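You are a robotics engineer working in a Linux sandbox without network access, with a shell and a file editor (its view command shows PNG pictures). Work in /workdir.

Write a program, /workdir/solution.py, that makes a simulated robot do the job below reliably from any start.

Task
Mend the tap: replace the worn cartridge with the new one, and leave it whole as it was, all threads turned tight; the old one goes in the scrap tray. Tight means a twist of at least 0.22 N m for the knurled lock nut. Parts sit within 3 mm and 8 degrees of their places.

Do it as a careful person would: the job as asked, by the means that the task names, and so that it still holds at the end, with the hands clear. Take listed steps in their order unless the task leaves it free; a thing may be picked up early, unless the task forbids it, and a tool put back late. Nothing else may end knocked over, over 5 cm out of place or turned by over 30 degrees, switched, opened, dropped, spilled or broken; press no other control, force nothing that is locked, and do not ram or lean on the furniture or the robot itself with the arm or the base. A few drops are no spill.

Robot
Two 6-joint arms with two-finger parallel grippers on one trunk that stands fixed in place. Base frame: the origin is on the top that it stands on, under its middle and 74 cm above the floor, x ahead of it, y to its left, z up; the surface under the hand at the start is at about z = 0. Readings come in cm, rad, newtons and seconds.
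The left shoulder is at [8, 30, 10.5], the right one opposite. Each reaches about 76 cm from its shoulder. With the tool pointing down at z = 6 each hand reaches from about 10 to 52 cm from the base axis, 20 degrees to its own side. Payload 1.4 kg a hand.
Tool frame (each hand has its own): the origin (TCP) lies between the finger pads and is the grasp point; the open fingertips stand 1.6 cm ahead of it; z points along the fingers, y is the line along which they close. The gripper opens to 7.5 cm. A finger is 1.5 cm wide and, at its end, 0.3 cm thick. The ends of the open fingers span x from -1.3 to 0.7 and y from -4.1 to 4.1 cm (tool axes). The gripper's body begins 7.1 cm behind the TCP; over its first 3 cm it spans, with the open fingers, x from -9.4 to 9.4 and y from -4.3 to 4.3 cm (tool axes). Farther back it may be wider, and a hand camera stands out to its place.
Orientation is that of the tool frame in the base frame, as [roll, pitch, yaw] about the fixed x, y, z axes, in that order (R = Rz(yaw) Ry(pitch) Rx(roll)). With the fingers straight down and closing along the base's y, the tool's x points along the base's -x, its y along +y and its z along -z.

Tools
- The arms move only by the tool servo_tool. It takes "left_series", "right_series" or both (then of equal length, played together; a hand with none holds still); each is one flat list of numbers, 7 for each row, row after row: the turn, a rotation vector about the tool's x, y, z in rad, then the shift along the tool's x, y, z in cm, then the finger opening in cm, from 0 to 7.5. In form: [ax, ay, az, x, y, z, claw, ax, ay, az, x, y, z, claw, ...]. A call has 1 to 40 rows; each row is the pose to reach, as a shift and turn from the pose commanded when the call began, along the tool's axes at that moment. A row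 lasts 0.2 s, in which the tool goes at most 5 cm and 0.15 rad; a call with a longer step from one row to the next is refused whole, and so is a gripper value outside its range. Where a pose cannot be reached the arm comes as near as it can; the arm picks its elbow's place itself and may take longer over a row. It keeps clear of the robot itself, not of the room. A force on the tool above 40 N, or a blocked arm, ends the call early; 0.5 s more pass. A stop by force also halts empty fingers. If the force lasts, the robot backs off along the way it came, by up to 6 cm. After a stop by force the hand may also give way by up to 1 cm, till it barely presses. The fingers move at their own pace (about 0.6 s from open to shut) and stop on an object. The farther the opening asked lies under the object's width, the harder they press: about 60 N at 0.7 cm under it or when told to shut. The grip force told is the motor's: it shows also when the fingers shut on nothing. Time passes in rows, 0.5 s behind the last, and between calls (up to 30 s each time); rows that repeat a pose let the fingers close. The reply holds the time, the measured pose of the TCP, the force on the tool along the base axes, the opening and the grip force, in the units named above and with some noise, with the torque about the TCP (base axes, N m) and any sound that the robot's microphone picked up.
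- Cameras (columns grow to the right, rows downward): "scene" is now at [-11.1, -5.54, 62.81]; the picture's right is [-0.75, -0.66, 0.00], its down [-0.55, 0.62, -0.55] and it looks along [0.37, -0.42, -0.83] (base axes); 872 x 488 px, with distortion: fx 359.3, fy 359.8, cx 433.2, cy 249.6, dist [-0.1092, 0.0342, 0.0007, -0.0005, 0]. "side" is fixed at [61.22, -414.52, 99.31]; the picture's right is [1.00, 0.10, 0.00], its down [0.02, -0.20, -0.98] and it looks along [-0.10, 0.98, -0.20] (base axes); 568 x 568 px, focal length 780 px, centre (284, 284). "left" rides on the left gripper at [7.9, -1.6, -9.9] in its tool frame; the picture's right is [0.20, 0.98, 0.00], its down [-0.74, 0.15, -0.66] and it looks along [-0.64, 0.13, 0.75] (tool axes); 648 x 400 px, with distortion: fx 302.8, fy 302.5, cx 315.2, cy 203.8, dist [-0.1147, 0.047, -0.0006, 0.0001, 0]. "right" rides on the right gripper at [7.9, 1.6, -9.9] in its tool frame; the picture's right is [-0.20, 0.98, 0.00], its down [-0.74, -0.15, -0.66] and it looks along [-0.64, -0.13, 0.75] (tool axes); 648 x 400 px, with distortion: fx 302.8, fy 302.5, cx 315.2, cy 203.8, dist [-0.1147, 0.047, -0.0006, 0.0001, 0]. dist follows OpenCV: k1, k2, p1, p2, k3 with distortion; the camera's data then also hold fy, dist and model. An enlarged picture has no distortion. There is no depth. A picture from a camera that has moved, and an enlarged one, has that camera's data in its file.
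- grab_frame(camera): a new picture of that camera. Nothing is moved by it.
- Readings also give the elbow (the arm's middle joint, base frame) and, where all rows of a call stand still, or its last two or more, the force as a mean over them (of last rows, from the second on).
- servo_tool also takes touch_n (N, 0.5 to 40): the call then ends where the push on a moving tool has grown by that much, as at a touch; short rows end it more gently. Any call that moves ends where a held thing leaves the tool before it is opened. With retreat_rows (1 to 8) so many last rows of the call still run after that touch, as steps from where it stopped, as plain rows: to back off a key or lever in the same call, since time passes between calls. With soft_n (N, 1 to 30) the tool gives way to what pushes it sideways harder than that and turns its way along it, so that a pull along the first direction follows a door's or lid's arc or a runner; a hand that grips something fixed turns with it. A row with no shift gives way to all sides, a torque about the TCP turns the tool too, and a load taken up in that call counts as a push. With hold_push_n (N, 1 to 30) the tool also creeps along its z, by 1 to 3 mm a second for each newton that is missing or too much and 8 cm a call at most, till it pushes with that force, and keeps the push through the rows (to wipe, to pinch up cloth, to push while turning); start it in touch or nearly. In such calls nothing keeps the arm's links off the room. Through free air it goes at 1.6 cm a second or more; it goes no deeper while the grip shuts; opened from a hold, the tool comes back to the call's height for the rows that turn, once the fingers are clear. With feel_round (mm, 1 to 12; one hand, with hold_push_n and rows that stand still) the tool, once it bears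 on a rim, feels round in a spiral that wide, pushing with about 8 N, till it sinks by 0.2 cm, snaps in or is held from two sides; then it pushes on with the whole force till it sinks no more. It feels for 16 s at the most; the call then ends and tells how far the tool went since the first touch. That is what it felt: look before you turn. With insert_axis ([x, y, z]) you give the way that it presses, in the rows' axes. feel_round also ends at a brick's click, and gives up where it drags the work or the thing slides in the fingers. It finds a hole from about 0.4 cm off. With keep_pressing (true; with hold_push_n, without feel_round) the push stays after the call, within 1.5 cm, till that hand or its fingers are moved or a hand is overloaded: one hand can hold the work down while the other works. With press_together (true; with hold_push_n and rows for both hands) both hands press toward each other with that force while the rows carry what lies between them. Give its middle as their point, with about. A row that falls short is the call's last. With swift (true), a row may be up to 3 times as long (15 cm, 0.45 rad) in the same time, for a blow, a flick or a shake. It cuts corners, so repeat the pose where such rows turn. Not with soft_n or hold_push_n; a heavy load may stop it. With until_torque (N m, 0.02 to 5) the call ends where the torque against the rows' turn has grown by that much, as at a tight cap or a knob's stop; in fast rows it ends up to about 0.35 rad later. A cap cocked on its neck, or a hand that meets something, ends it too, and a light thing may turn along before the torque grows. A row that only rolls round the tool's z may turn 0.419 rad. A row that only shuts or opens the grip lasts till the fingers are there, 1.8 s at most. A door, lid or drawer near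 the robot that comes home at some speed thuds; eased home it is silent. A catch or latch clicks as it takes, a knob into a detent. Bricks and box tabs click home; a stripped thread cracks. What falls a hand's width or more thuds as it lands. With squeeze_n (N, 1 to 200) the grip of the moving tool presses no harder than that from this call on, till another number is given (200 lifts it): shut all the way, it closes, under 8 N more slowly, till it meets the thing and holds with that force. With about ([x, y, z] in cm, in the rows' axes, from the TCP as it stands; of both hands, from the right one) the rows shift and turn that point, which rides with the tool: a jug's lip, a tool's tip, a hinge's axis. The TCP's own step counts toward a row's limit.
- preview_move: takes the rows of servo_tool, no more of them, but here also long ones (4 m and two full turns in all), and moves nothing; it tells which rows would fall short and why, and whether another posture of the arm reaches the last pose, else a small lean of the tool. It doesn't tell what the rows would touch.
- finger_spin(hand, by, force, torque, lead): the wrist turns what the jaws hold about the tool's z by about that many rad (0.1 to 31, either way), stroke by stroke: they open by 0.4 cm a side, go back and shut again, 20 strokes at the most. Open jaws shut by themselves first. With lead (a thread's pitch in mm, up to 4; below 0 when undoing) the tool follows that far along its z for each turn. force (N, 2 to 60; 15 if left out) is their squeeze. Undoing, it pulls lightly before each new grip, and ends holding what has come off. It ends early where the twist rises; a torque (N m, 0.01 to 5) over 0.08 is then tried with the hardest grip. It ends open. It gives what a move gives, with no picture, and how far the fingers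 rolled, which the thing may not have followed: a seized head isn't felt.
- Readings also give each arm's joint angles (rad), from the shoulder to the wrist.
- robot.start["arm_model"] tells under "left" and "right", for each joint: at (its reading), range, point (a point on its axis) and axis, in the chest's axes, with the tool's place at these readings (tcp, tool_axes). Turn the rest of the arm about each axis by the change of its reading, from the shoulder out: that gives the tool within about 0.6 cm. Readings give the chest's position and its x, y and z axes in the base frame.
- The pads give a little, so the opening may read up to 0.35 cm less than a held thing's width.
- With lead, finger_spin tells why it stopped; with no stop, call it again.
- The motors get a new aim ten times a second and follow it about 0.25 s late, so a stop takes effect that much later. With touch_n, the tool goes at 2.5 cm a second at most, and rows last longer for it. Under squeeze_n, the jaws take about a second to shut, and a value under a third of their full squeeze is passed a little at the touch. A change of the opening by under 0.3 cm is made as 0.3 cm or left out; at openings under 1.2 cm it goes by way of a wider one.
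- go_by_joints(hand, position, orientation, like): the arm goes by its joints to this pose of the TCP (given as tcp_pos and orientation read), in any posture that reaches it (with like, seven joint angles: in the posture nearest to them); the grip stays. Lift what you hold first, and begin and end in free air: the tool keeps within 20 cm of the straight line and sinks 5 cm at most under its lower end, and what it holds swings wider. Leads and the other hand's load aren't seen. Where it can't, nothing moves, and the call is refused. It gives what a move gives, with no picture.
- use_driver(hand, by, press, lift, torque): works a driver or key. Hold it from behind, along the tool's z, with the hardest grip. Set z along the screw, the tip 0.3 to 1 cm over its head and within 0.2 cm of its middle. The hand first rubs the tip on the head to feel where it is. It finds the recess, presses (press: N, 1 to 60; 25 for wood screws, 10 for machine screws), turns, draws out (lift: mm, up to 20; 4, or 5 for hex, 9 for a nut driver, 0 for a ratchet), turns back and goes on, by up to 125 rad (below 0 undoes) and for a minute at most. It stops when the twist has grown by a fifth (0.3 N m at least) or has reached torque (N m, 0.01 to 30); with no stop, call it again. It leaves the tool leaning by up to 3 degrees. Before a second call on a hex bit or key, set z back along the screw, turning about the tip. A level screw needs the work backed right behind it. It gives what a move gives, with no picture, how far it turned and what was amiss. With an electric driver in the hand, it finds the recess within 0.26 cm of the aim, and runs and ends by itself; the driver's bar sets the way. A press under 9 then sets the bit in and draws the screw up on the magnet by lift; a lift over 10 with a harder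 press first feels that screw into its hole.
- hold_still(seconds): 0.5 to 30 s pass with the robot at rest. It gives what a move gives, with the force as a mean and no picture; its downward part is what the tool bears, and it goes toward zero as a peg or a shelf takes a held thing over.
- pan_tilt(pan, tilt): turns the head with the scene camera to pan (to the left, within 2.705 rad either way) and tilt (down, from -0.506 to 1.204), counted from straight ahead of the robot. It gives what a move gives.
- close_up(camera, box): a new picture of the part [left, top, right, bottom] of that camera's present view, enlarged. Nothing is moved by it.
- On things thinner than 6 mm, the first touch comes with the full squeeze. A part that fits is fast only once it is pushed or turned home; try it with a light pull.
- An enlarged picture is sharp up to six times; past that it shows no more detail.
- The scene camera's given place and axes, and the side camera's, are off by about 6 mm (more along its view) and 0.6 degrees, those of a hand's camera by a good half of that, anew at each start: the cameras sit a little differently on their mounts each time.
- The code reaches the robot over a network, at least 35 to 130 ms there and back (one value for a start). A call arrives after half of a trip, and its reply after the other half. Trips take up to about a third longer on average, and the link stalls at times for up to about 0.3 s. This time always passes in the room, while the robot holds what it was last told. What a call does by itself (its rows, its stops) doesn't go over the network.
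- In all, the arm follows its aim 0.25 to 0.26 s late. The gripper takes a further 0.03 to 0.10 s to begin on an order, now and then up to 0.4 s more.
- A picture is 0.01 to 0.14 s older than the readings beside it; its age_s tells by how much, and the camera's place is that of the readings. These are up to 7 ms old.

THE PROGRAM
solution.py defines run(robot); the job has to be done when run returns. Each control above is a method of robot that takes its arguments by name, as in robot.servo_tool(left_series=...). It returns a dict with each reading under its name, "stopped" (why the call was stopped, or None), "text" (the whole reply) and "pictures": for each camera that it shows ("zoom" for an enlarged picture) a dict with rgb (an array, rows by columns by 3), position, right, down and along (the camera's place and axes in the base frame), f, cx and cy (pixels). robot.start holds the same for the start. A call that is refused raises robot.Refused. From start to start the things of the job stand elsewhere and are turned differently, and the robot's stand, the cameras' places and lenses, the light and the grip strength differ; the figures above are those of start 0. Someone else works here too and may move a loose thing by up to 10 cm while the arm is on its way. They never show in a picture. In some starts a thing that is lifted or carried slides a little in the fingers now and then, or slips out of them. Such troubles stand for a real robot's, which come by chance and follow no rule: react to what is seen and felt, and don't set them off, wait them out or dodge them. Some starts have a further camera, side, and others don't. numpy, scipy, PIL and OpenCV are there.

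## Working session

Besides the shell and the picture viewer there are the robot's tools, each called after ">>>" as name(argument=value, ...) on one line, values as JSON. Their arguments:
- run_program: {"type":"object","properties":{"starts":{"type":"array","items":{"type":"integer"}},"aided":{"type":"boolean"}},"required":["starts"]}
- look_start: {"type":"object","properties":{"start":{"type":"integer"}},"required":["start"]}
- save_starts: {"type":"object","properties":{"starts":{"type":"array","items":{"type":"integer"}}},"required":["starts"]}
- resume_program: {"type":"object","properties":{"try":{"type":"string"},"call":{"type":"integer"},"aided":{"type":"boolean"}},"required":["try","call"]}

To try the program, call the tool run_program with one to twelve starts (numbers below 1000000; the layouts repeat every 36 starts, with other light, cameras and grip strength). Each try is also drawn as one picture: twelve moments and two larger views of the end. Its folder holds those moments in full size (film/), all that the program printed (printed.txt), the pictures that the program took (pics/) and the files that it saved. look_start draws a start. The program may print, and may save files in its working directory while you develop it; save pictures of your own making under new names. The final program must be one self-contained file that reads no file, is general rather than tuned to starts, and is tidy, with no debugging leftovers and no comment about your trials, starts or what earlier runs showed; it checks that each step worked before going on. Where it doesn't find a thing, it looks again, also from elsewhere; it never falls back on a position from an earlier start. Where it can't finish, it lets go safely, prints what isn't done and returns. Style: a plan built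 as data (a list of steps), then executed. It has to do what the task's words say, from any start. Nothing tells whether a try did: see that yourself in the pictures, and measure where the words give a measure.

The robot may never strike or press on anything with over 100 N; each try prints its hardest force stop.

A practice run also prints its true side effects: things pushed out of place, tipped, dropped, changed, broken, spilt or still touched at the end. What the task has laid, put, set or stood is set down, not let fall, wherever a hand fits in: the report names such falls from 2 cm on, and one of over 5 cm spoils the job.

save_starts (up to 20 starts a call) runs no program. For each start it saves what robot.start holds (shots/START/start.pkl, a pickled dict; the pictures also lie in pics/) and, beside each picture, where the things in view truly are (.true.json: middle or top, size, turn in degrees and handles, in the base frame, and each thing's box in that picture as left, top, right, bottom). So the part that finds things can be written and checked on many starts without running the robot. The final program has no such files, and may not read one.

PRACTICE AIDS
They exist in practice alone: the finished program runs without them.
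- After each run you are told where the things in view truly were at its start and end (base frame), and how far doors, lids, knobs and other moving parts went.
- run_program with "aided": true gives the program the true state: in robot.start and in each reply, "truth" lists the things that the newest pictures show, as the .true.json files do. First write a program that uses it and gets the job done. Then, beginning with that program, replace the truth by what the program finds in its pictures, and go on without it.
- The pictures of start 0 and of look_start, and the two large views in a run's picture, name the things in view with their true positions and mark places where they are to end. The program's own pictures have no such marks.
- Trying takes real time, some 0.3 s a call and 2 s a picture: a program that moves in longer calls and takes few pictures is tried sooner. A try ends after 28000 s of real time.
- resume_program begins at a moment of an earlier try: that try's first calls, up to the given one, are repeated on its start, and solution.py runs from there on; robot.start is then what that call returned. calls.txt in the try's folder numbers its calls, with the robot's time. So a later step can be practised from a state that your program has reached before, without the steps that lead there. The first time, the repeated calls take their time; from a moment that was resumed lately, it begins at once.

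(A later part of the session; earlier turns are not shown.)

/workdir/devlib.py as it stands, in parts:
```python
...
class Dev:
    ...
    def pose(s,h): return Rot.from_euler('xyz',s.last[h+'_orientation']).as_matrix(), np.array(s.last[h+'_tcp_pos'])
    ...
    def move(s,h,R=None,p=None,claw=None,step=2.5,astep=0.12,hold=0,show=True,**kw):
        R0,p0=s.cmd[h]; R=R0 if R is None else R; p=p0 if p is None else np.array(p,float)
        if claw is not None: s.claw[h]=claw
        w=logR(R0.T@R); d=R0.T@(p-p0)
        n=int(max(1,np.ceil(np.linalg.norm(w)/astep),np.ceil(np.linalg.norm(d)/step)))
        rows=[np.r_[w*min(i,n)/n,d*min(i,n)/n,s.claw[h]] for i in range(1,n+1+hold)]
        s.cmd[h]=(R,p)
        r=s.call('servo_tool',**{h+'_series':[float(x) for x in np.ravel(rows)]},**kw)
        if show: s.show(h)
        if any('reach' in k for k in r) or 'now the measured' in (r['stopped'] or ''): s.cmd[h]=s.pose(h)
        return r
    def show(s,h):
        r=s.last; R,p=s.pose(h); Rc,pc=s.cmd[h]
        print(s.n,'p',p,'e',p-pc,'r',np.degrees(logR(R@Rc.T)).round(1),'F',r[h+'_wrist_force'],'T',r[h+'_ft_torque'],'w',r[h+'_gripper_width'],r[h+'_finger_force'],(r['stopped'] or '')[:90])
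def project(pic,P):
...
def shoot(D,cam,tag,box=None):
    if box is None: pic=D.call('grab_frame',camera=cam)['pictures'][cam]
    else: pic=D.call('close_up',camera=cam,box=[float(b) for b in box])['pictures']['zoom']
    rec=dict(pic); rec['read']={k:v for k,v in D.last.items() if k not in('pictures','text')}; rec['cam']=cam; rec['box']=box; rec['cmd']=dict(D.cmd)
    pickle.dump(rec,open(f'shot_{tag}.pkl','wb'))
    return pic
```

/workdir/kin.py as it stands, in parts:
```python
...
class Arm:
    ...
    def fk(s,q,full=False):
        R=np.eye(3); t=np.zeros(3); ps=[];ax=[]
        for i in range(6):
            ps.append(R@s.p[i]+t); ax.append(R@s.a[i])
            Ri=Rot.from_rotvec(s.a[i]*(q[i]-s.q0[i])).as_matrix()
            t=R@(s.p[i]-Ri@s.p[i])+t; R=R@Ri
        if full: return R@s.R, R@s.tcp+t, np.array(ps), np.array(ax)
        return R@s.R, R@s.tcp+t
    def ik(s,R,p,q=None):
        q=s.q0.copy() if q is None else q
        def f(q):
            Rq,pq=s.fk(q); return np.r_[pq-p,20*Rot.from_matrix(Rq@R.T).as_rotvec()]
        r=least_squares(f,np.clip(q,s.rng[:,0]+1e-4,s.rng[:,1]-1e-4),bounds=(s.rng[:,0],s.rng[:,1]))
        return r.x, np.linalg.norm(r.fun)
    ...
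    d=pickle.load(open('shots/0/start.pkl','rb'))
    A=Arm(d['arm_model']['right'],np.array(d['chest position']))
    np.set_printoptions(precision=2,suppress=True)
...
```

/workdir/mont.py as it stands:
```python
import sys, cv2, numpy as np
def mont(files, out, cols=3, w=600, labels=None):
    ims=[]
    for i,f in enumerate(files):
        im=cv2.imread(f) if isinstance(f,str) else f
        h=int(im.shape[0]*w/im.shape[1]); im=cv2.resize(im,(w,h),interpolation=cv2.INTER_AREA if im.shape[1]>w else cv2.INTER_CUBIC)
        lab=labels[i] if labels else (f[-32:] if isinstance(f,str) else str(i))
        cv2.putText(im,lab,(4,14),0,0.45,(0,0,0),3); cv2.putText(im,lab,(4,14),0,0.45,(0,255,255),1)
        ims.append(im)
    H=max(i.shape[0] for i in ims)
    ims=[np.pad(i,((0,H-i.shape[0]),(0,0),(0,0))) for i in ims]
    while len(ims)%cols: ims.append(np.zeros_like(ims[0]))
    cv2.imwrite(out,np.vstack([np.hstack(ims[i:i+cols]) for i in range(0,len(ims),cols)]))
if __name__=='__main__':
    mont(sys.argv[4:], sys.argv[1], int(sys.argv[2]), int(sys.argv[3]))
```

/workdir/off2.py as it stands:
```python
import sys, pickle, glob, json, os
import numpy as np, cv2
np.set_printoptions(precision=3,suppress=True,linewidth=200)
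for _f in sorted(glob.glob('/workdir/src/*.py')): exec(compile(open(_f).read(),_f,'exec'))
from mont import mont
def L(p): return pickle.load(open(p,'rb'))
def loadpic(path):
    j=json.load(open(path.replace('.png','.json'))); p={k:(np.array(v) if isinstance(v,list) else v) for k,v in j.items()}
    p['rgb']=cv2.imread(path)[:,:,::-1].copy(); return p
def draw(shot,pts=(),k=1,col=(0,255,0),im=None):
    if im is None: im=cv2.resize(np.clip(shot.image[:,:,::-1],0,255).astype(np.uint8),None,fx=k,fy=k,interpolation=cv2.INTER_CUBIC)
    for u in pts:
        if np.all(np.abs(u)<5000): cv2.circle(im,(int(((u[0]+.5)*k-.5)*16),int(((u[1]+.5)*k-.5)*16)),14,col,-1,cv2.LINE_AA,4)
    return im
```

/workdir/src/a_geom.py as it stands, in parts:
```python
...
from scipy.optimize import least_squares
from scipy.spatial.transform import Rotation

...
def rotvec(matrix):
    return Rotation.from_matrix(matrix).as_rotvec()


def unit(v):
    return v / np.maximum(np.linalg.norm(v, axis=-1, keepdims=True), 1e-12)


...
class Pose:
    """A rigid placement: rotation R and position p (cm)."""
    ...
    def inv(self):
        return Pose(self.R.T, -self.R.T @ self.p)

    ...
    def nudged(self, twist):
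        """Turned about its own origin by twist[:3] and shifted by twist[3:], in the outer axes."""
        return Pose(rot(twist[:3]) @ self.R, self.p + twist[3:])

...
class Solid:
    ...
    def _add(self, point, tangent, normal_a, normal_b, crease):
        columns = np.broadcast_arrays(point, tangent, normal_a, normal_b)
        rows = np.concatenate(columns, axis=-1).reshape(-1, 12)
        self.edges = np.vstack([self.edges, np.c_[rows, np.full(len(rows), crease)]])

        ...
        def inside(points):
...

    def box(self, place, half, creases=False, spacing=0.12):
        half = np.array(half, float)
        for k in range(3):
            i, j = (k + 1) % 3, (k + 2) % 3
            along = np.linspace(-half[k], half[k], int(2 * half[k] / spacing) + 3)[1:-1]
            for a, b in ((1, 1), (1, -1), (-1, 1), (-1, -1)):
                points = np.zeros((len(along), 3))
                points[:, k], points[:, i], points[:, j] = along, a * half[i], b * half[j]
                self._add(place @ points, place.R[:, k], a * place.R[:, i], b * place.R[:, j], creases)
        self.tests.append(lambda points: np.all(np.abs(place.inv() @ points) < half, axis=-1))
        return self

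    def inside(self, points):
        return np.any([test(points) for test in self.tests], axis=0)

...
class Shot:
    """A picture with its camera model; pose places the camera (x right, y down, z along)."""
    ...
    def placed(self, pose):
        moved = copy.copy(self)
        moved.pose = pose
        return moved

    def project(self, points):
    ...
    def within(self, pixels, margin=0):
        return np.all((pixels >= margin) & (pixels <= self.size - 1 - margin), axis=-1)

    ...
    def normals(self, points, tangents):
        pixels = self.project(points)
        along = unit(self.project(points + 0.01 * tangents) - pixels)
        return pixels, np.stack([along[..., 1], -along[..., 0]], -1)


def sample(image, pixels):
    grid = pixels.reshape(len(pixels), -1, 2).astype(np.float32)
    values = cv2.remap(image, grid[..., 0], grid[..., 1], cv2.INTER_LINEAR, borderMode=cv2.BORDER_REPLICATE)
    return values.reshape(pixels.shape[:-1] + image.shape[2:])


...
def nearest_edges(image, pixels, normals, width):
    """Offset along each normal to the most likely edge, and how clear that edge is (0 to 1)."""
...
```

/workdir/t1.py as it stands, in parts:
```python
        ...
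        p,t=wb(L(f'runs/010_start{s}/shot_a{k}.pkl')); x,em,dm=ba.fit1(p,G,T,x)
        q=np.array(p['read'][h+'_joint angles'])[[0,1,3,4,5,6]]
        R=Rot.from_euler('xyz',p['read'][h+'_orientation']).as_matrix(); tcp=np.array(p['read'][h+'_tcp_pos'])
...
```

View /workdir/view/a.png

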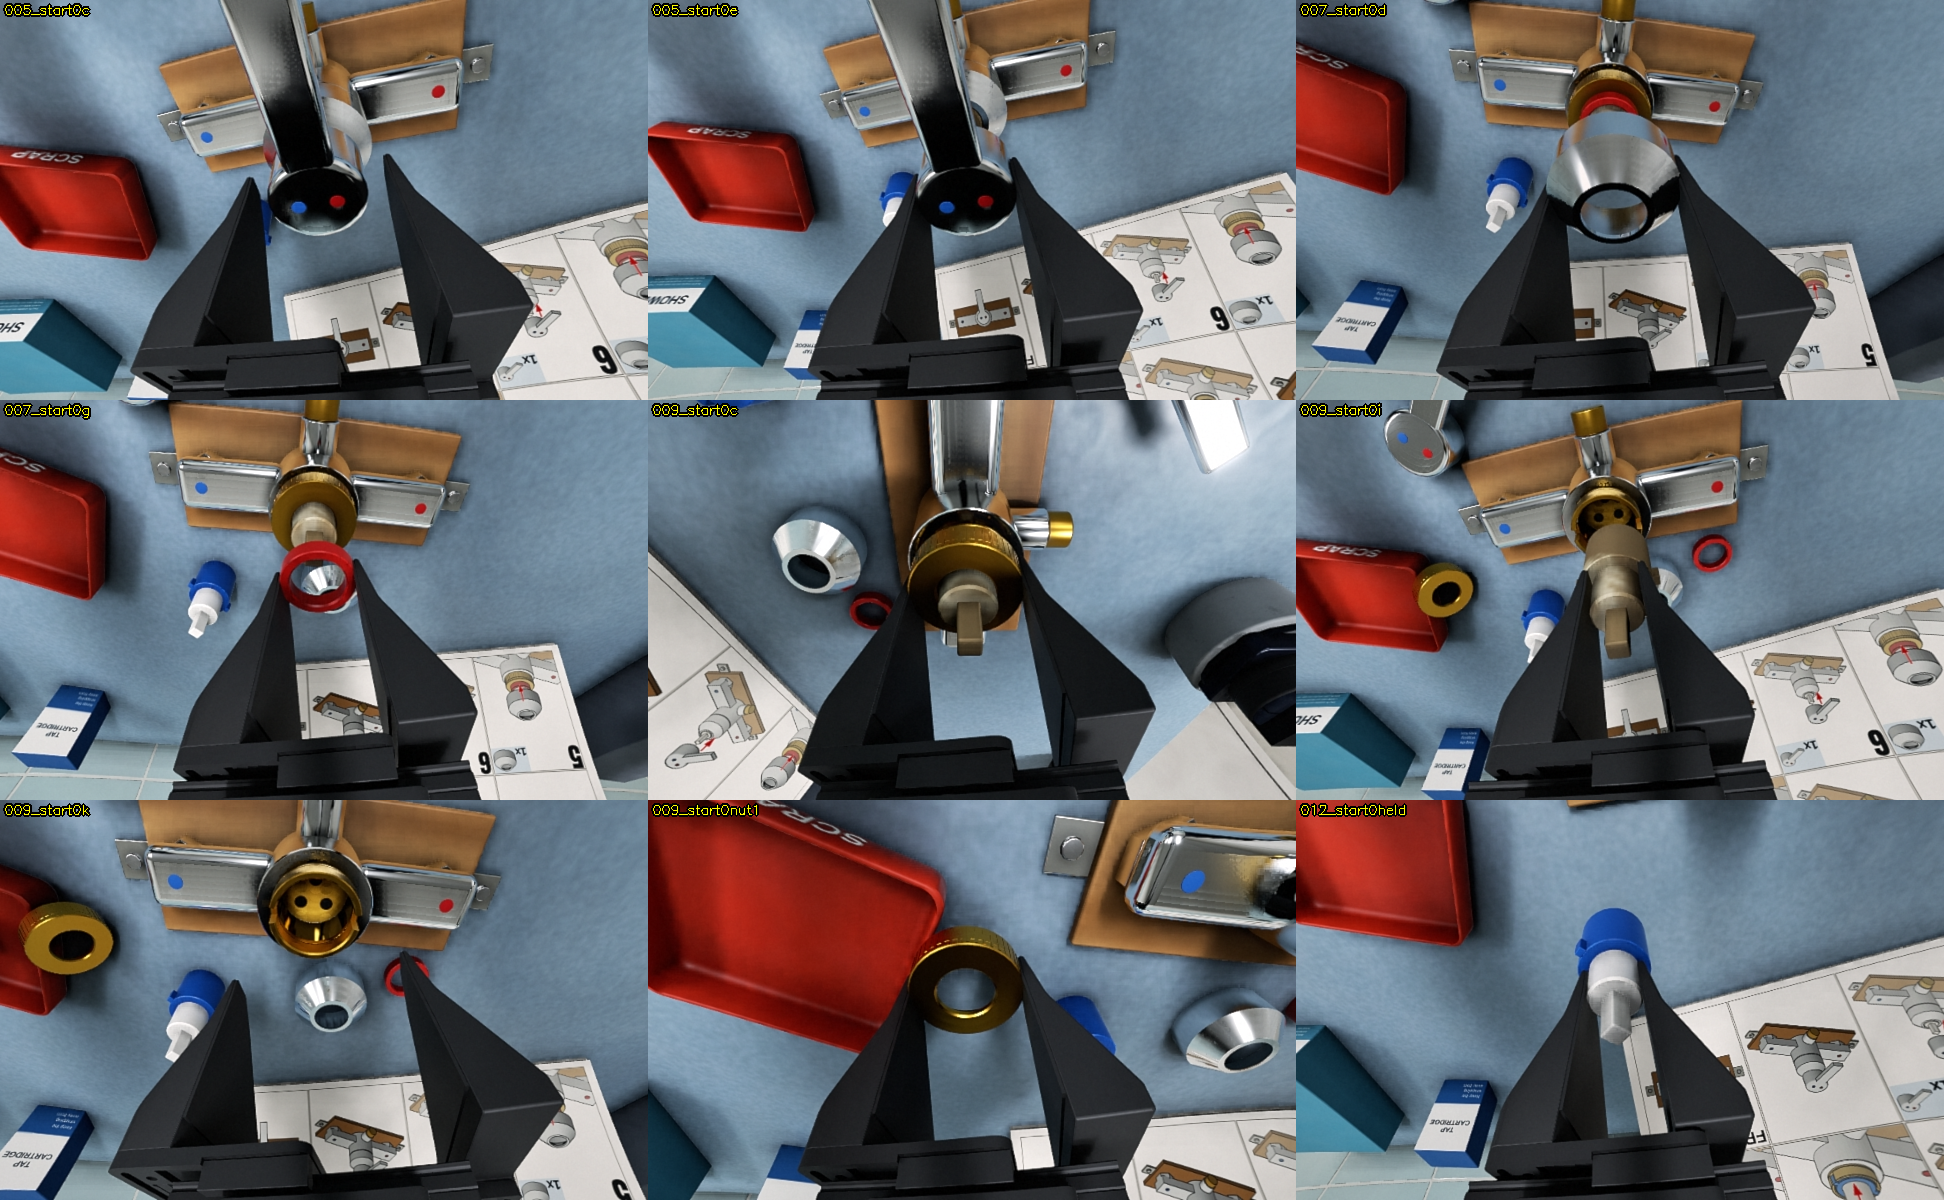

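View /workdir/view/b.png

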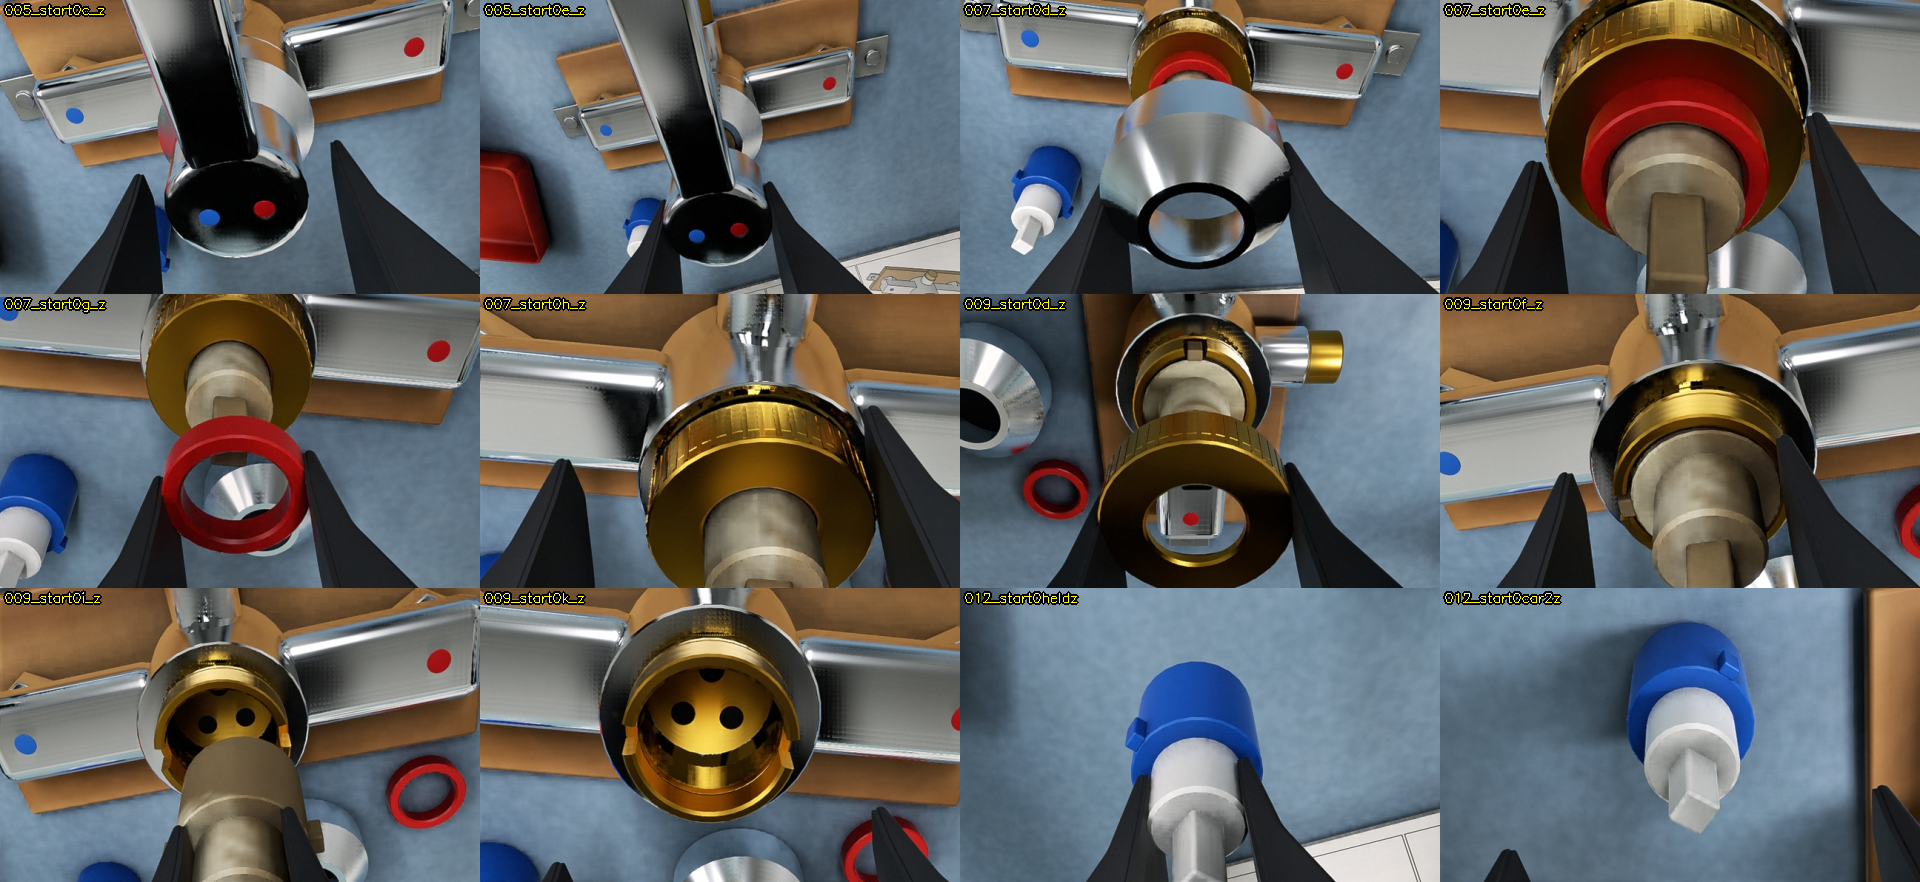

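```bash
cd /workdir; python3 - <<'E'
from off2 import *
f=[('010_start1','f7.5'),('010_start1','f4.5'),('010_start1','f2.0'),('010_start18','f7.5')]
P=[L(f'runs/{r}/shot_{t}.pkl') for r,t in f]
for p in P: print(p['rgb'].shape,p['box'],p['f'],p['read']['right_gripper_width'])
mont([np.clip(255*(p['rgb'][:,:,::-1]/255.)**.6,0,255).astype(np.uint8) for p in P],'view/a.png',2,900,[r+t for r,t in f])
E
```

```text
(398, 648, 3) [200, 120, 443, 270] 781.6 7.5
(398, 648, 3) [200, 120, 443, 270] 781.6 4.51
(398, 648, 3) [200, 120, 443, 270] 781.6 1.99
(398, 648, 3) [200, 120, 443, 270] 781.6 7.49
```

View /workdir/view/a.png

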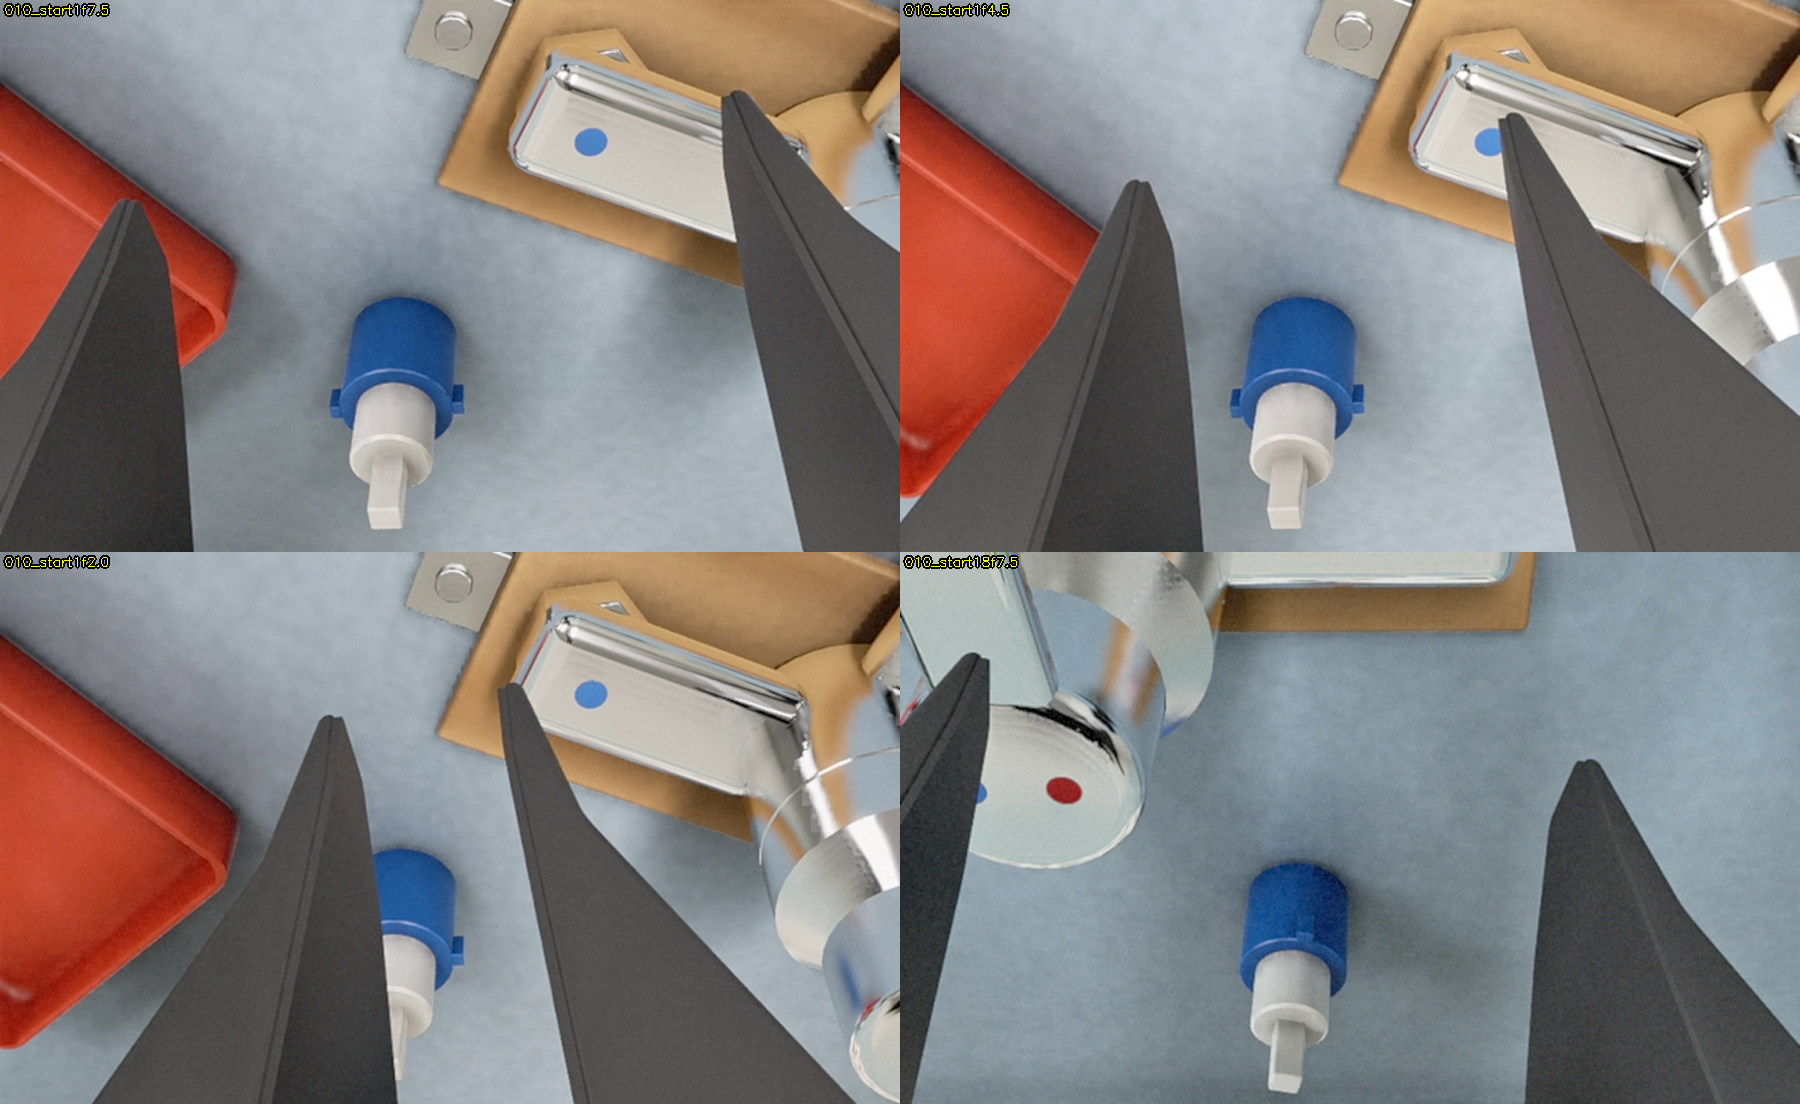

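```bash
cd /workdir; cat > t2.py <<'E'
from off2 import *
def toolshot(p,read,h):
    s=Shot(p); T=Pose(Rotation.from_euler('xyz',read[h+'_orientation']).as_matrix(),read[h+'_tcp_pos'])
    return s.placed(T.inv()@s.pose)
P={w:L(f'runs/010_start1/shot_f{w}.pkl') for w in (7.5,4.5,2.0)}
S={w:toolshot(p,p['read'],'right') for w,p in P.items()}
print(S[7.5].pose.p)
obs={'tip':[(7.5,-1,128,200),(4.5,-1,238,181),(2.0,-1,332,164),(7.5,1,735,92),(4.5,1,610,114),(2.0,1,511,132)],
'ik':[(7.5,-1,167,262),(4.5,-1,272,247),(2.0,-1,361,230),(7.5,1,724,170)],
'ok':[(7.5,-1,25,360),(4.5,-1,155,325),(2.0,-1,267,302),(7.5,1,850,215),(4.5,1,705,245),(2.0,1,582,263)]}
for k,o in obs.items():
    f=lambda v:np.concatenate([S[w].project([v[0],s*(w/2+v[1]),v[2]])-np.array([x,y])*.72 for w,s,x,y in o])
    r=least_squares(f,[0,0,0]); print(k,r.x,r.fun.round(1))
for s in range(6):
    d=L(f'shots/{s}/start.pkl')
    for h in('left','right'):
        t=toolshot(d['pictures'][h],d,h); print(s,h,t.pose.p,t.pose.R[:,2],t.focal,t.centre,t.size,d[h+'_gripper_width'])
E
python3 t2.py
```

```text
[ 7.83   1.627 -9.921]
tip [0.39  0.202 1.953] [ 1.   0.3 -0.8 -0.3 -3.1 -0.1 -2.4  0.9  0.2  0.4 -0.2 -0.4]
ik [-0.663  0.039  1.848] [ 0.5  1.3 -0.4 -1.1 -1.3  0.1 -1.1  0.1]
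ok [ 0.424  0.794 -0.865] [ 2.9 -7.2 -1.4  3.1 -6.2  7.2 -1.3  2.5 -2.9 -2.3 -0.7 -1.8]
0 left [ 7.875 -1.707 -9.97 ] [-0.642  0.135  0.755] [302.8 302.5] [314.7 203.3] [648 400] 7.49
0 right [ 7.941  1.673 -9.922] [-0.641 -0.131  0.756] [302.8 302.5] [314.7 203.3] [648 400] 7.49
1 left [ 7.981 -1.562 -9.949] [-0.643  0.134  0.754] [302.8 302.5] [314.7 203.3] [648 400] 7.5
1 right [ 7.841  1.673 -9.941] [-0.642 -0.133  0.755] [302.8 302.5] [314.7 203.3] [648 400] 7.5
2 left [ 7.811 -1.624 -9.964] [-0.643  0.133  0.755] [302.8 302.5] [314.7 203.3] [648 400] 7.49
2 right [ 7.874  1.567 -9.944] [-0.642 -0.135  0.755] [302.8 302.5] [314.7 203.3] [648 400] 7.49
3 left [ 7.838 -1.712 -9.948] [-0.642  0.133  0.755] [302.8 302.5] [314.7 203.3] [648 400] 7.49
3 right [ 7.937  1.601 -9.95 ] [-0.643 -0.133  0.754] [302.8 302.5] [314.7 203.3] [648 400] 7.49
4 left [ 7.834 -1.597 -9.935] [-0.643  0.134  0.754] [302.8 302.5] [314.7 203.3] [648 400] 7.49
4 right [ 7.905  1.61  -9.943] [-0.644 -0.134  0.753] [302.8 302.5] [314.7 203.3] [648 400] 7.49
5 left [ 7.893 -1.735 -9.972] [-0.644  0.132  0.754] [302.8 302.5] [314.7 203.3] [648 400] 7.5
5 right [ 7.935  1.677 -9.922] [-0.643 -0.135  0.754] [302.8 302.5] [314.7 203.3] [648 400] 7.5
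```

```bash
cd /workdir; python3 - <<'E'
import re
s=open('src/a_geom.py').read()
a=s.index('    def box(self'); b=s.index('    def inside(self')
s=s[:a]+'''    def hull(self, corners, creases=False, spacing=0.12):
        """Adds the convex body that has these corners."""
        corners = np.array(corners, float)
        hull = ConvexHull(corners)
        planes = hull.equations
        for face, others in enumerate(hull.neighbors):
            for k, other in enumerate(others):
                if other > face and planes[face, :3] @ planes[other, :3] < 0.999:
                    a, b = corners[np.delete(hull.simplices[face], k)]
                    t = np.linspace(0, 1, int(np.linalg.norm(b - a) / spacing) + 3)[1:-1, None]
                    self._add(a + t * (b - a), unit(b - a), planes[face, :3], planes[other, :3], creases)
        planes = np.unique(planes.round(6), axis=0)
        self.tests.append(lambda points: np.all(points @ planes[:, :3].T + planes[:, 3] < 0, axis=-1))
        return self

    def box(self, xs, ys, zs, creases=False):
        return self.hull([(x, y, z) for x in xs for y in ys for z in zs], creases)

'''+s[b:]
s=s.replace("from scipy.spatial.transform","from scipy.spatial import ConvexHull\nfrom scipy.spatial.transform")
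open('src/a_geom.py','w').write(s)
E
cat > t2.py <<'E'
from off2 import *
import collections
c=collections.Counter()
for s in range(20):
    for f in glob.glob(f'shots/{s}/pics/*.true.json'):
        for t in json.load(open(f))['things']:
            if 'carton' not in t['name']: c[(t['name'],tuple(t['size']))]+=1
print(c)
def toolshot(p,read,h):
    s=Shot(p); T=Pose(Rotation.from_euler('xyz',read[h+'_orientation']).as_matrix(),read[h+'_tcp_pos'])
    return s.placed(T.inv()@s.pose)
views=[]  # shot, opening, mount index
m=0
for s in range(20):
    d=L(f'shots/{s}/start.pkl')
    for h in('left','right'):
        sh=toolshot(d['pictures'][h],d,h); sg=1 if h=='right' else -1
        views.append([sh.placed(Pose(sh.pose.R,[7.9,1.64*sg,-9.94])),7.5,m]); m+=1
for s in (1,7,9,12,14,18):
    h='left' if s==18 else 'right'; sg=1 if h=='right' else -1
    for w in (7.5,4.5):
        p=L(f'runs/010_start{s}/shot_f{w}.pkl'); sh=toolshot(p,p['read'],h)
        views.append([sh.placed(Pose(sh.pose.R,[7.9,1.64*sg,-9.94])),w,2*s+(h=='right')])
# polyline: outer back, outer tip, inner tip, inner far tip, inner far back
def poly(g): return np.array([[g[0],g[1],-0.5],[g[2],g[3],1.6],[g[2],0,1.6],[g[4],0,1.6],[g[5],0,0.3],[g[6],0,-2.5]])
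def pts(g,w):
    P=poly(g); out=[];tan=[]
    for sg in(-1,1):
        for i,(n,t0,t1) in enumerate([(12,.05,.85),(3,.3,.7),(6,.2,.8),(6,.2,.8),(10,.2,.9)]):
            t=np.linspace(t0,t1,n)[:,None]; q=P[i]+t*(P[i+1]-P[i]); q[:,1]=sg*(q[:,1]+w/2); out.append(q)
            d=unit(P[i+1]-P[i])*[1,sg,1]*(-sg); tan.append(np.tile(d,(n,1)))
    return np.vstack(out),np.vstack(tan)
g=np.array([.55,.75,.4,.3,-.66,-1.0,-1.8]); M=np.zeros((40,6))
def cam(v,M): return v[0].placed(v[0].pose.nudged(M[v[2]]))
for it,wd in enumerate((6,4,2,1.5,1.2)):
    obs=[]
    for v in views:
        sh=cam(v,M); P,T=pts(g,v[1]); u,n=sh.normals(P,T); k=sh.focal[0]/303
        im=np.minimum(sh.image.max(2),90)*2
        if it==0:
            gr=np.stack(np.meshgrid(np.arange(-20,21),np.arange(-20,21)),-1).reshape(-1,1,2)*k
            sc=(sample(im,u+gr+2*k*n)-sample(im,u+gr-2*k*n)).sum(1); sft=gr[sc.argmax()]
        else: sft=0
        o,c=nearest_edges(sh.image,u+sft,n,wd*k*.6); obs.append((u+sft+o[:,None]*n,n,c*sh.within(u,5),k))
    def f(x):
        g=x[:7];M=x[7:].reshape(40,6); cache={w:pts(g,w)[0] for w in (7.5,4.5)}
        return np.concatenate([((cam(v,M).project(cache[v[1]])-o[0])*o[1]).sum(1)*o[2]/o[3]/.3 for v,o in zip(views,obs)]+[(M/[.004,.004,.004,.3,.3,.3]).ravel()])
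    from scipy.sparse import lil_matrix
    n=len(obs[0][0]); J=lil_matrix((n*len(views)+240,247)); J[:n*len(views),:7]=1
    for i,v in enumerate(views): J[i*n:(i+1)*n,7+6*v[2]:13+6*v[2]]=1
    for i in range(240): J[n*len(views)+i,7+i]=1
    r=least_squares(f,np.r_[g,M.ravel()],jac_sparsity=J,loss='cauchy',f_scale=wd,x_scale='jac',max_nfev=30); g=r.x[:7]; M=r.x[7:].reshape(40,6)
    print(g,np.median(np.abs(r.fun[:-240]))*.3)
print('mean',M[0::2].mean(0),M[1::2].mean(0),'sd',M.std(0))
for s in (1,7,18,9,12,14,0): print(s,M[2*s+(s!=18)])
pickle.dump(M,open('view/mounts.pkl','wb'))
ims=[draw(cam(v,M),cam(v,M).project(pts(g,v[1])[0])) for v in views[40:42]]
mont(ims,'view/a.png',2,700)
E
python3 t2.py
```

```text
Counter({('new cartridge', (4.1, 3.5, 7.6)): 77, ('chrome dome cover', (5.6, 5.6, 3.3)): 77, ('tap lever', (4.2, 11.4, 3.8)): 77, ('scrap tray', (12.0, 10.0)): 77, ('scrap tray', (13.0, 11.0, 2.8)): 77, ('leaflet', (42.0, 19.3, 26.5)): 77})
[ 0.537  0.706  0.549  0.304 -0.43  -1.461 -2.854] 0.2591528656917644
[ 0.572  0.662  0.576  0.272 -0.487 -1.677 -3.443] 0.21338428236554
[ 0.598  0.64   0.578  0.269 -0.514 -1.679 -3.585] 0.1859561594103655
[ 0.612  0.625  0.573  0.27  -0.514 -1.678 -3.604] 0.16094025002498563
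[ 0.621  0.617  0.571  0.271 -0.515 -1.677 -3.614] 0.14489596233136226
mean [-0.001 -0.003 -0.005 -0.04   0.028  0.155] [-0.002 -0.004  0.001 -0.045 -0.082  0.146] sd [0.006 0.009 0.006 0.175 0.188 0.249]
1 [-0.    -0.003  0.003 -0.016 -0.026 -0.076]
7 [-0.004 -0.009  0.01  -0.176 -0.01   0.128]
18 [-0.01   0.001 -0.012  0.068  0.321  0.013]
9 [ 0.002 -0.006  0.003 -0.105 -0.029  0.056]
12 [-0.003 -0.007  0.001 -0.218  0.004  0.394]
14 [ 0.007  0.001  0.012 -0.085 -0.265  0.021]
0 [ 0.006  0.003  0.005  0.102 -0.052  0.122]
```

View /workdir/view/a.png

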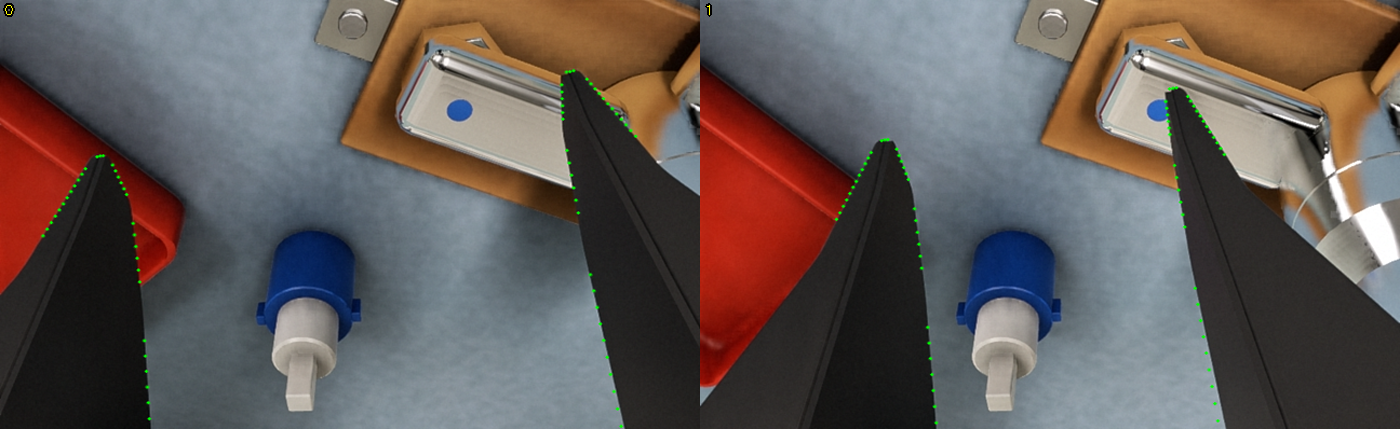

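```bash
cd /workdir; sed -i 's/^def poly(g).*/def poly(g): return np.array([[g[0],g[1],-0.5],[g[2],g[3],g[9]],[g[2],g[7],g[9]],[g[4],g[7],g[10]],[g[5],g[8],0.3],[g[6],g[11],-2.5]])/; s/^g=np.array(\[.55.*/g=np.array([.62,.62,.57,.27,-.51,-1.68,-3.6,0,0,1.6,1.6,0]); G0=g.copy(); M=np.zeros((40,6))/; s/x\[:7\]/x[:12]/g; s/x\[7:\]/x[12:]/g; s/247/252/; s/,:7\]=1/,:12]=1/; s/7+6\*v\[2\]:13+6/12+6*v[2]:18+6/; s/,7+i\]/,12+i]/; s/max_nfev=30/max_nfev=80/' t2.py; sed -i 's/\[.004,.004,.004,.3,.3,.3\]/[.003,.003,.003,.2,.2,.2]/; s/(6,4,2,1.5,1.2)/(6,4,2,1.5,1.2,1.2)/' t2.py; time python3 t2.py | tail -13
```

```text
[ 0.638  0.62   0.599  0.279 -0.468 -1.673 -4.062  0.001  0.003  1.569  1.577  0.142] 0.12248990458267223
[ 0.635  0.622  0.601  0.278 -0.468 -1.661 -4.099  0.002  0.001  1.57   1.582  0.15 ] 0.11026879844062581
[ 0.634  0.624  0.602  0.278 -0.469 -1.66  -4.116  0.002  0.001  1.572  1.583  0.154] 0.10086795583677008
[ 0.632  0.627  0.604  0.278 -0.469 -1.662 -4.128  0.002  0.001  1.573  1.584  0.157] 0.09680664515593083
[ 0.63   0.629  0.604  0.278 -0.469 -1.665 -4.135  0.002  0.002  1.574  1.584  0.159] 0.09405264752918746
mean [-0.001 -0.001 -0.002  0.014  0.067  0.039] [-0.001 -0.001  0.     0.009 -0.041  0.009] sd [0.005 0.006 0.005 0.216 0.165 0.205]
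1 [ 0.    -0.002  0.     0.014 -0.036 -0.121]
7 [-0.002 -0.006  0.008 -0.18   0.002  0.066]
18 [-0.001  0.001 -0.001  0.141  0.514 -0.034]
9 [ 0.003 -0.002  0.002 -0.104 -0.026 -0.006]
12 [-0.003 -0.001  0.    -0.241  0.008  0.309]
14 [-0.001  0.001  0.003 -0.035 -0.427 -0.046]
0 [ 0.007  0.001  0.001  0.165 -0.067  0.11 ]
real	0m41.879s
user	0m41.328s
sys	0m0.256s
```

```bash
cd /workdir
cat > t3.py <<'E'
from off2 import *
import kin
import matplotlib; matplotlib.use('Agg'); import matplotlib.pyplot as plt
fig,ax=plt.subplots(2,3,figsize=(15,8)); ax=ax.ravel()
for ci,(run,s,h) in enumerate([('005_start0',0,'right'),('007_start0',0,'right'),('012_start0',0,'right'),('010_start1',1,'right'),('010_start7',7,'right'),('010_start18',18,'left'),('010_start9',9,'right'),('010_start12',12,'right'),('010_start14',14,'right')]):
    st=L(f'shots/{s}/start.pkl'); A=kin.Arm(st['arm_model'][h],np.array(st['chest position']))
    log=L(f'runs/{run}/log.pkl'); prev=None; D=[];E=[];N=[];CM=[]
    for n,name,kw,r,cmd in log:
        if name=='grab_frame' and kw['camera']==h and prev is not None:
            p=r['pictures'][h]; R,t=A.fk(prev); CM.append(np.r_[R.T@(p['position']-t),R.T@p['along']*10])
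        if name!='servo_tool' or h+'_series' not in kw: continue
        q=np.array(r[h+'_joint angles'])[[0,1,3,4,5,6]]; R,t=A.fk(q)
        Rr=Rotation.from_euler('xyz',r[h+'_orientation']).as_matrix(); N.append(np.r_[t-r[h+'_tcp_pos'],rotvec(R@Rr.T)*10])
        if prev is not None and not r['stopped'] and not any('reach' in k for k in r) and r[h+'_finger_force']<5:
            qc,_=A.ik(*cmd[h],q); D.append(q-prev); E.append(qc-q)
        prev=q
    D=np.array(D);E=np.array(E)
    print(run,'fk-read mean',np.mean(N,0),'sd',np.std(N,0),'cam sd',np.std(CM,0))
    for j in range(6): ax[j].plot(np.arcsinh(D[:,j]/.01),E[:,j]*1e3,'o',ms=4,color=f'C{max(ci-2,0)}'); ax[j].set_title(f'j{j+1}'); ax[j].set_ylim(-40,40); ax[j].grid(True)
print(log[3][3][h+'_joint angles'],log[3][3][h+'_tcp_pos'])
plt.tight_layout(); plt.savefig('view/a.png',dpi=80)
E
python3 t3.py
```

```text
Traceback (most recent call last):
  File "/workdir/t3.py", line 3, in <module>
    import matplotlib; matplotlib.use('Agg'); import matplotlib.pyplot as plt
    ^^^^^^^^^^^^^^^^^
ModuleNotFoundError: No module named 'matplotlib'
```

View /workdir/view/a.png

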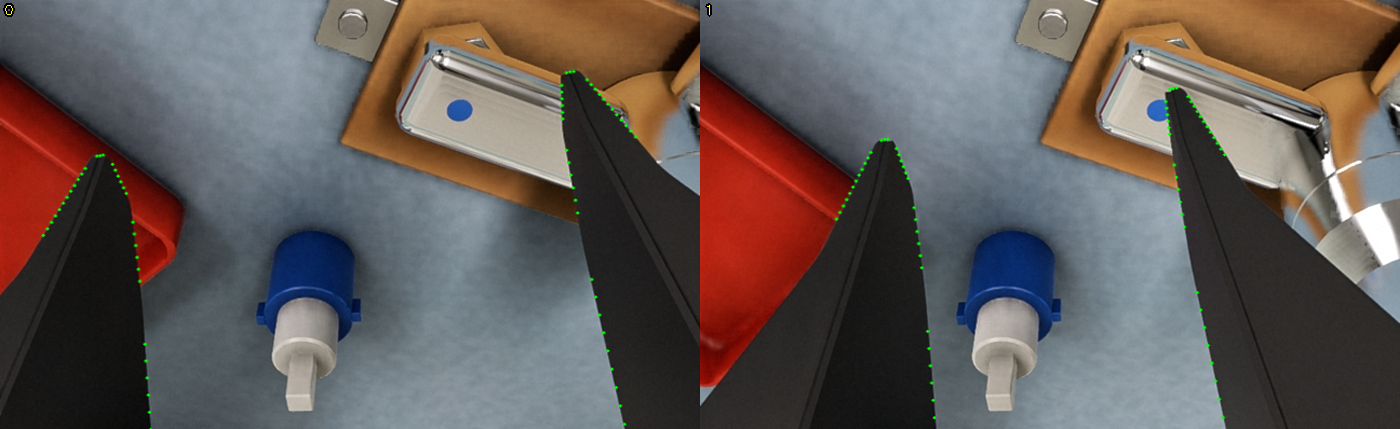

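```bash
cd /workdir; cat >> off2.py <<'E'
COL=[(200,0,0),(0,140,0),(0,0,220),(0,160,220),(180,0,180),(160,160,0),(0,0,0),(120,120,255)]
def plot(series,title='',ylim=None,w=480,h=300,line=False):
    im=np.full((h,w,3),255,np.uint8); X=np.concatenate([s[0] for s in series]);Y=np.concatenate([s[1] for s in series])
    x0,x1=X.min(),X.max()+1e-9; y0,y1=ylim or (Y.min(),Y.max()+1e-9)
    f=lambda x,y:(int(40+(x-x0)/(x1-x0)*(w-50)),int(h-20-(y-y0)/(y1-y0)*(h-40)))
    for y in np.linspace(y0,y1,5): cv2.line(im,f(x0,y),f(x1,y),(210,210,210)); cv2.putText(im,f'{y:.3g}',(0,f(x0,y)[1]+4),0,.4,(0,0,0))
    for x in np.linspace(x0,x1,5): cv2.line(im,f(x,y0),f(x,y1),(210,210,210)); cv2.putText(im,f'{x:.3g}',(f(x,y0)[0]-14,h-4),0,.4,(0,0,0))
    for i,s in enumerate(series):
        c=COL[(s[2] if len(s)>2 else i)%8]; P=[f(x,np.clip(y,y0,y1)) for x,y in zip(s[0],s[1])]
        for p in P: cv2.circle(im,p,2,c,-1)
        if line: cv2.polylines(im,[np.array(P)],False,c)
    cv2.putText(im,title,(w//2,14),0,.5,(0,0,0)); return im
E
python3 - <<'E'
s=open('/workdir/t3.py').read()
s=s.replace("import matplotlib; matplotlib.use('Agg'); import matplotlib.pyplot as plt\nfig,ax=plt.subplots(2,3,figsize=(15,8)); ax=ax.ravel()","ax=[[] for _ in range(6)]")
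a=s.index("ax[j].plot"); b=s.index("\nprint(log")
s=s[:a]+"ax[j].append((np.arcsinh(D[:,j]/.01),E[:,j]*1e3,max(ci-2,0)))"+s[b:]
s=s.replace("plt.tight_layout(); plt.savefig('view/a.png',dpi=80)","mont([plot(a,f'j{j+1}',(-40,40)) for j,a in enumerate(ax)],'view/a.png',3,480)")
open('/workdir/t3.py','w').write(s)
E
python3 t3.py
```

```text
005_start0 fk-read mean [-0.     0.005  0.002  0.002 -0.    -0.005] sd [0.027 0.017 0.02  0.008 0.011 0.014] cam sd [0.014 0.02  0.026 0.012 0.015 0.008]
007_start0 fk-read mean [-0.01  -0.007 -0.004  0.001  0.004 -0.004] sd [0.024 0.024 0.025 0.01  0.01  0.01 ] cam sd [0.019 0.018 0.023 0.01  0.009 0.008]
012_start0 fk-read mean [-0.012 -0.003 -0.011 -0.001  0.006  0.   ] sd [0.019 0.021 0.026 0.009 0.009 0.008] cam sd [0.068 0.042 0.062 0.029 0.012 0.024]
010_start1 fk-read mean [-0.002  0.026 -0.015  0.004 -0.002  0.003] sd [0.015 0.022 0.017 0.008 0.009 0.013] cam sd [0.028 0.024 0.015 0.004 0.006 0.003]
010_start7 fk-read mean [-0.005 -0.014  0.002 -0.003 -0.002  0.002] sd [0.017 0.02  0.021 0.004 0.015 0.009] cam sd [0.022 0.031 0.014 0.006 0.016 0.006]
010_start18 fk-read mean [-0.016 -0.01  -0.002  0.005  0.002  0.   ] sd [0.015 0.021 0.015 0.011 0.007 0.01 ] cam sd [0.014 0.06  0.013 0.006 0.008 0.004]
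010_start9 fk-read mean [ 0.     0.012 -0.008 -0.001  0.004  0.002] sd [0.019 0.021 0.02  0.007 0.014 0.013] cam sd [0.017 0.031 0.024 0.009 0.009 0.006]
010_start12 fk-read mean [ 0.002 -0.013  0.004 -0.002 -0.     0.001] sd [0.021 0.021 0.015 0.01  0.006 0.01 ] cam sd [0.025 0.017 0.011 0.007 0.008 0.005]
010_start14 fk-read mean [-0.001  0.022  0.015  0.008 -0.001 -0.001] sd [0.025 0.02  0.019 0.007 0.014 0.01 ] cam sd [0.031 0.027 0.013 0.006 0.006 0.005]
[0.473, -0.204, 0.0, 1.847, 1.494, 1.56, 0.463] [20.8, -20.03, 16.55]
```

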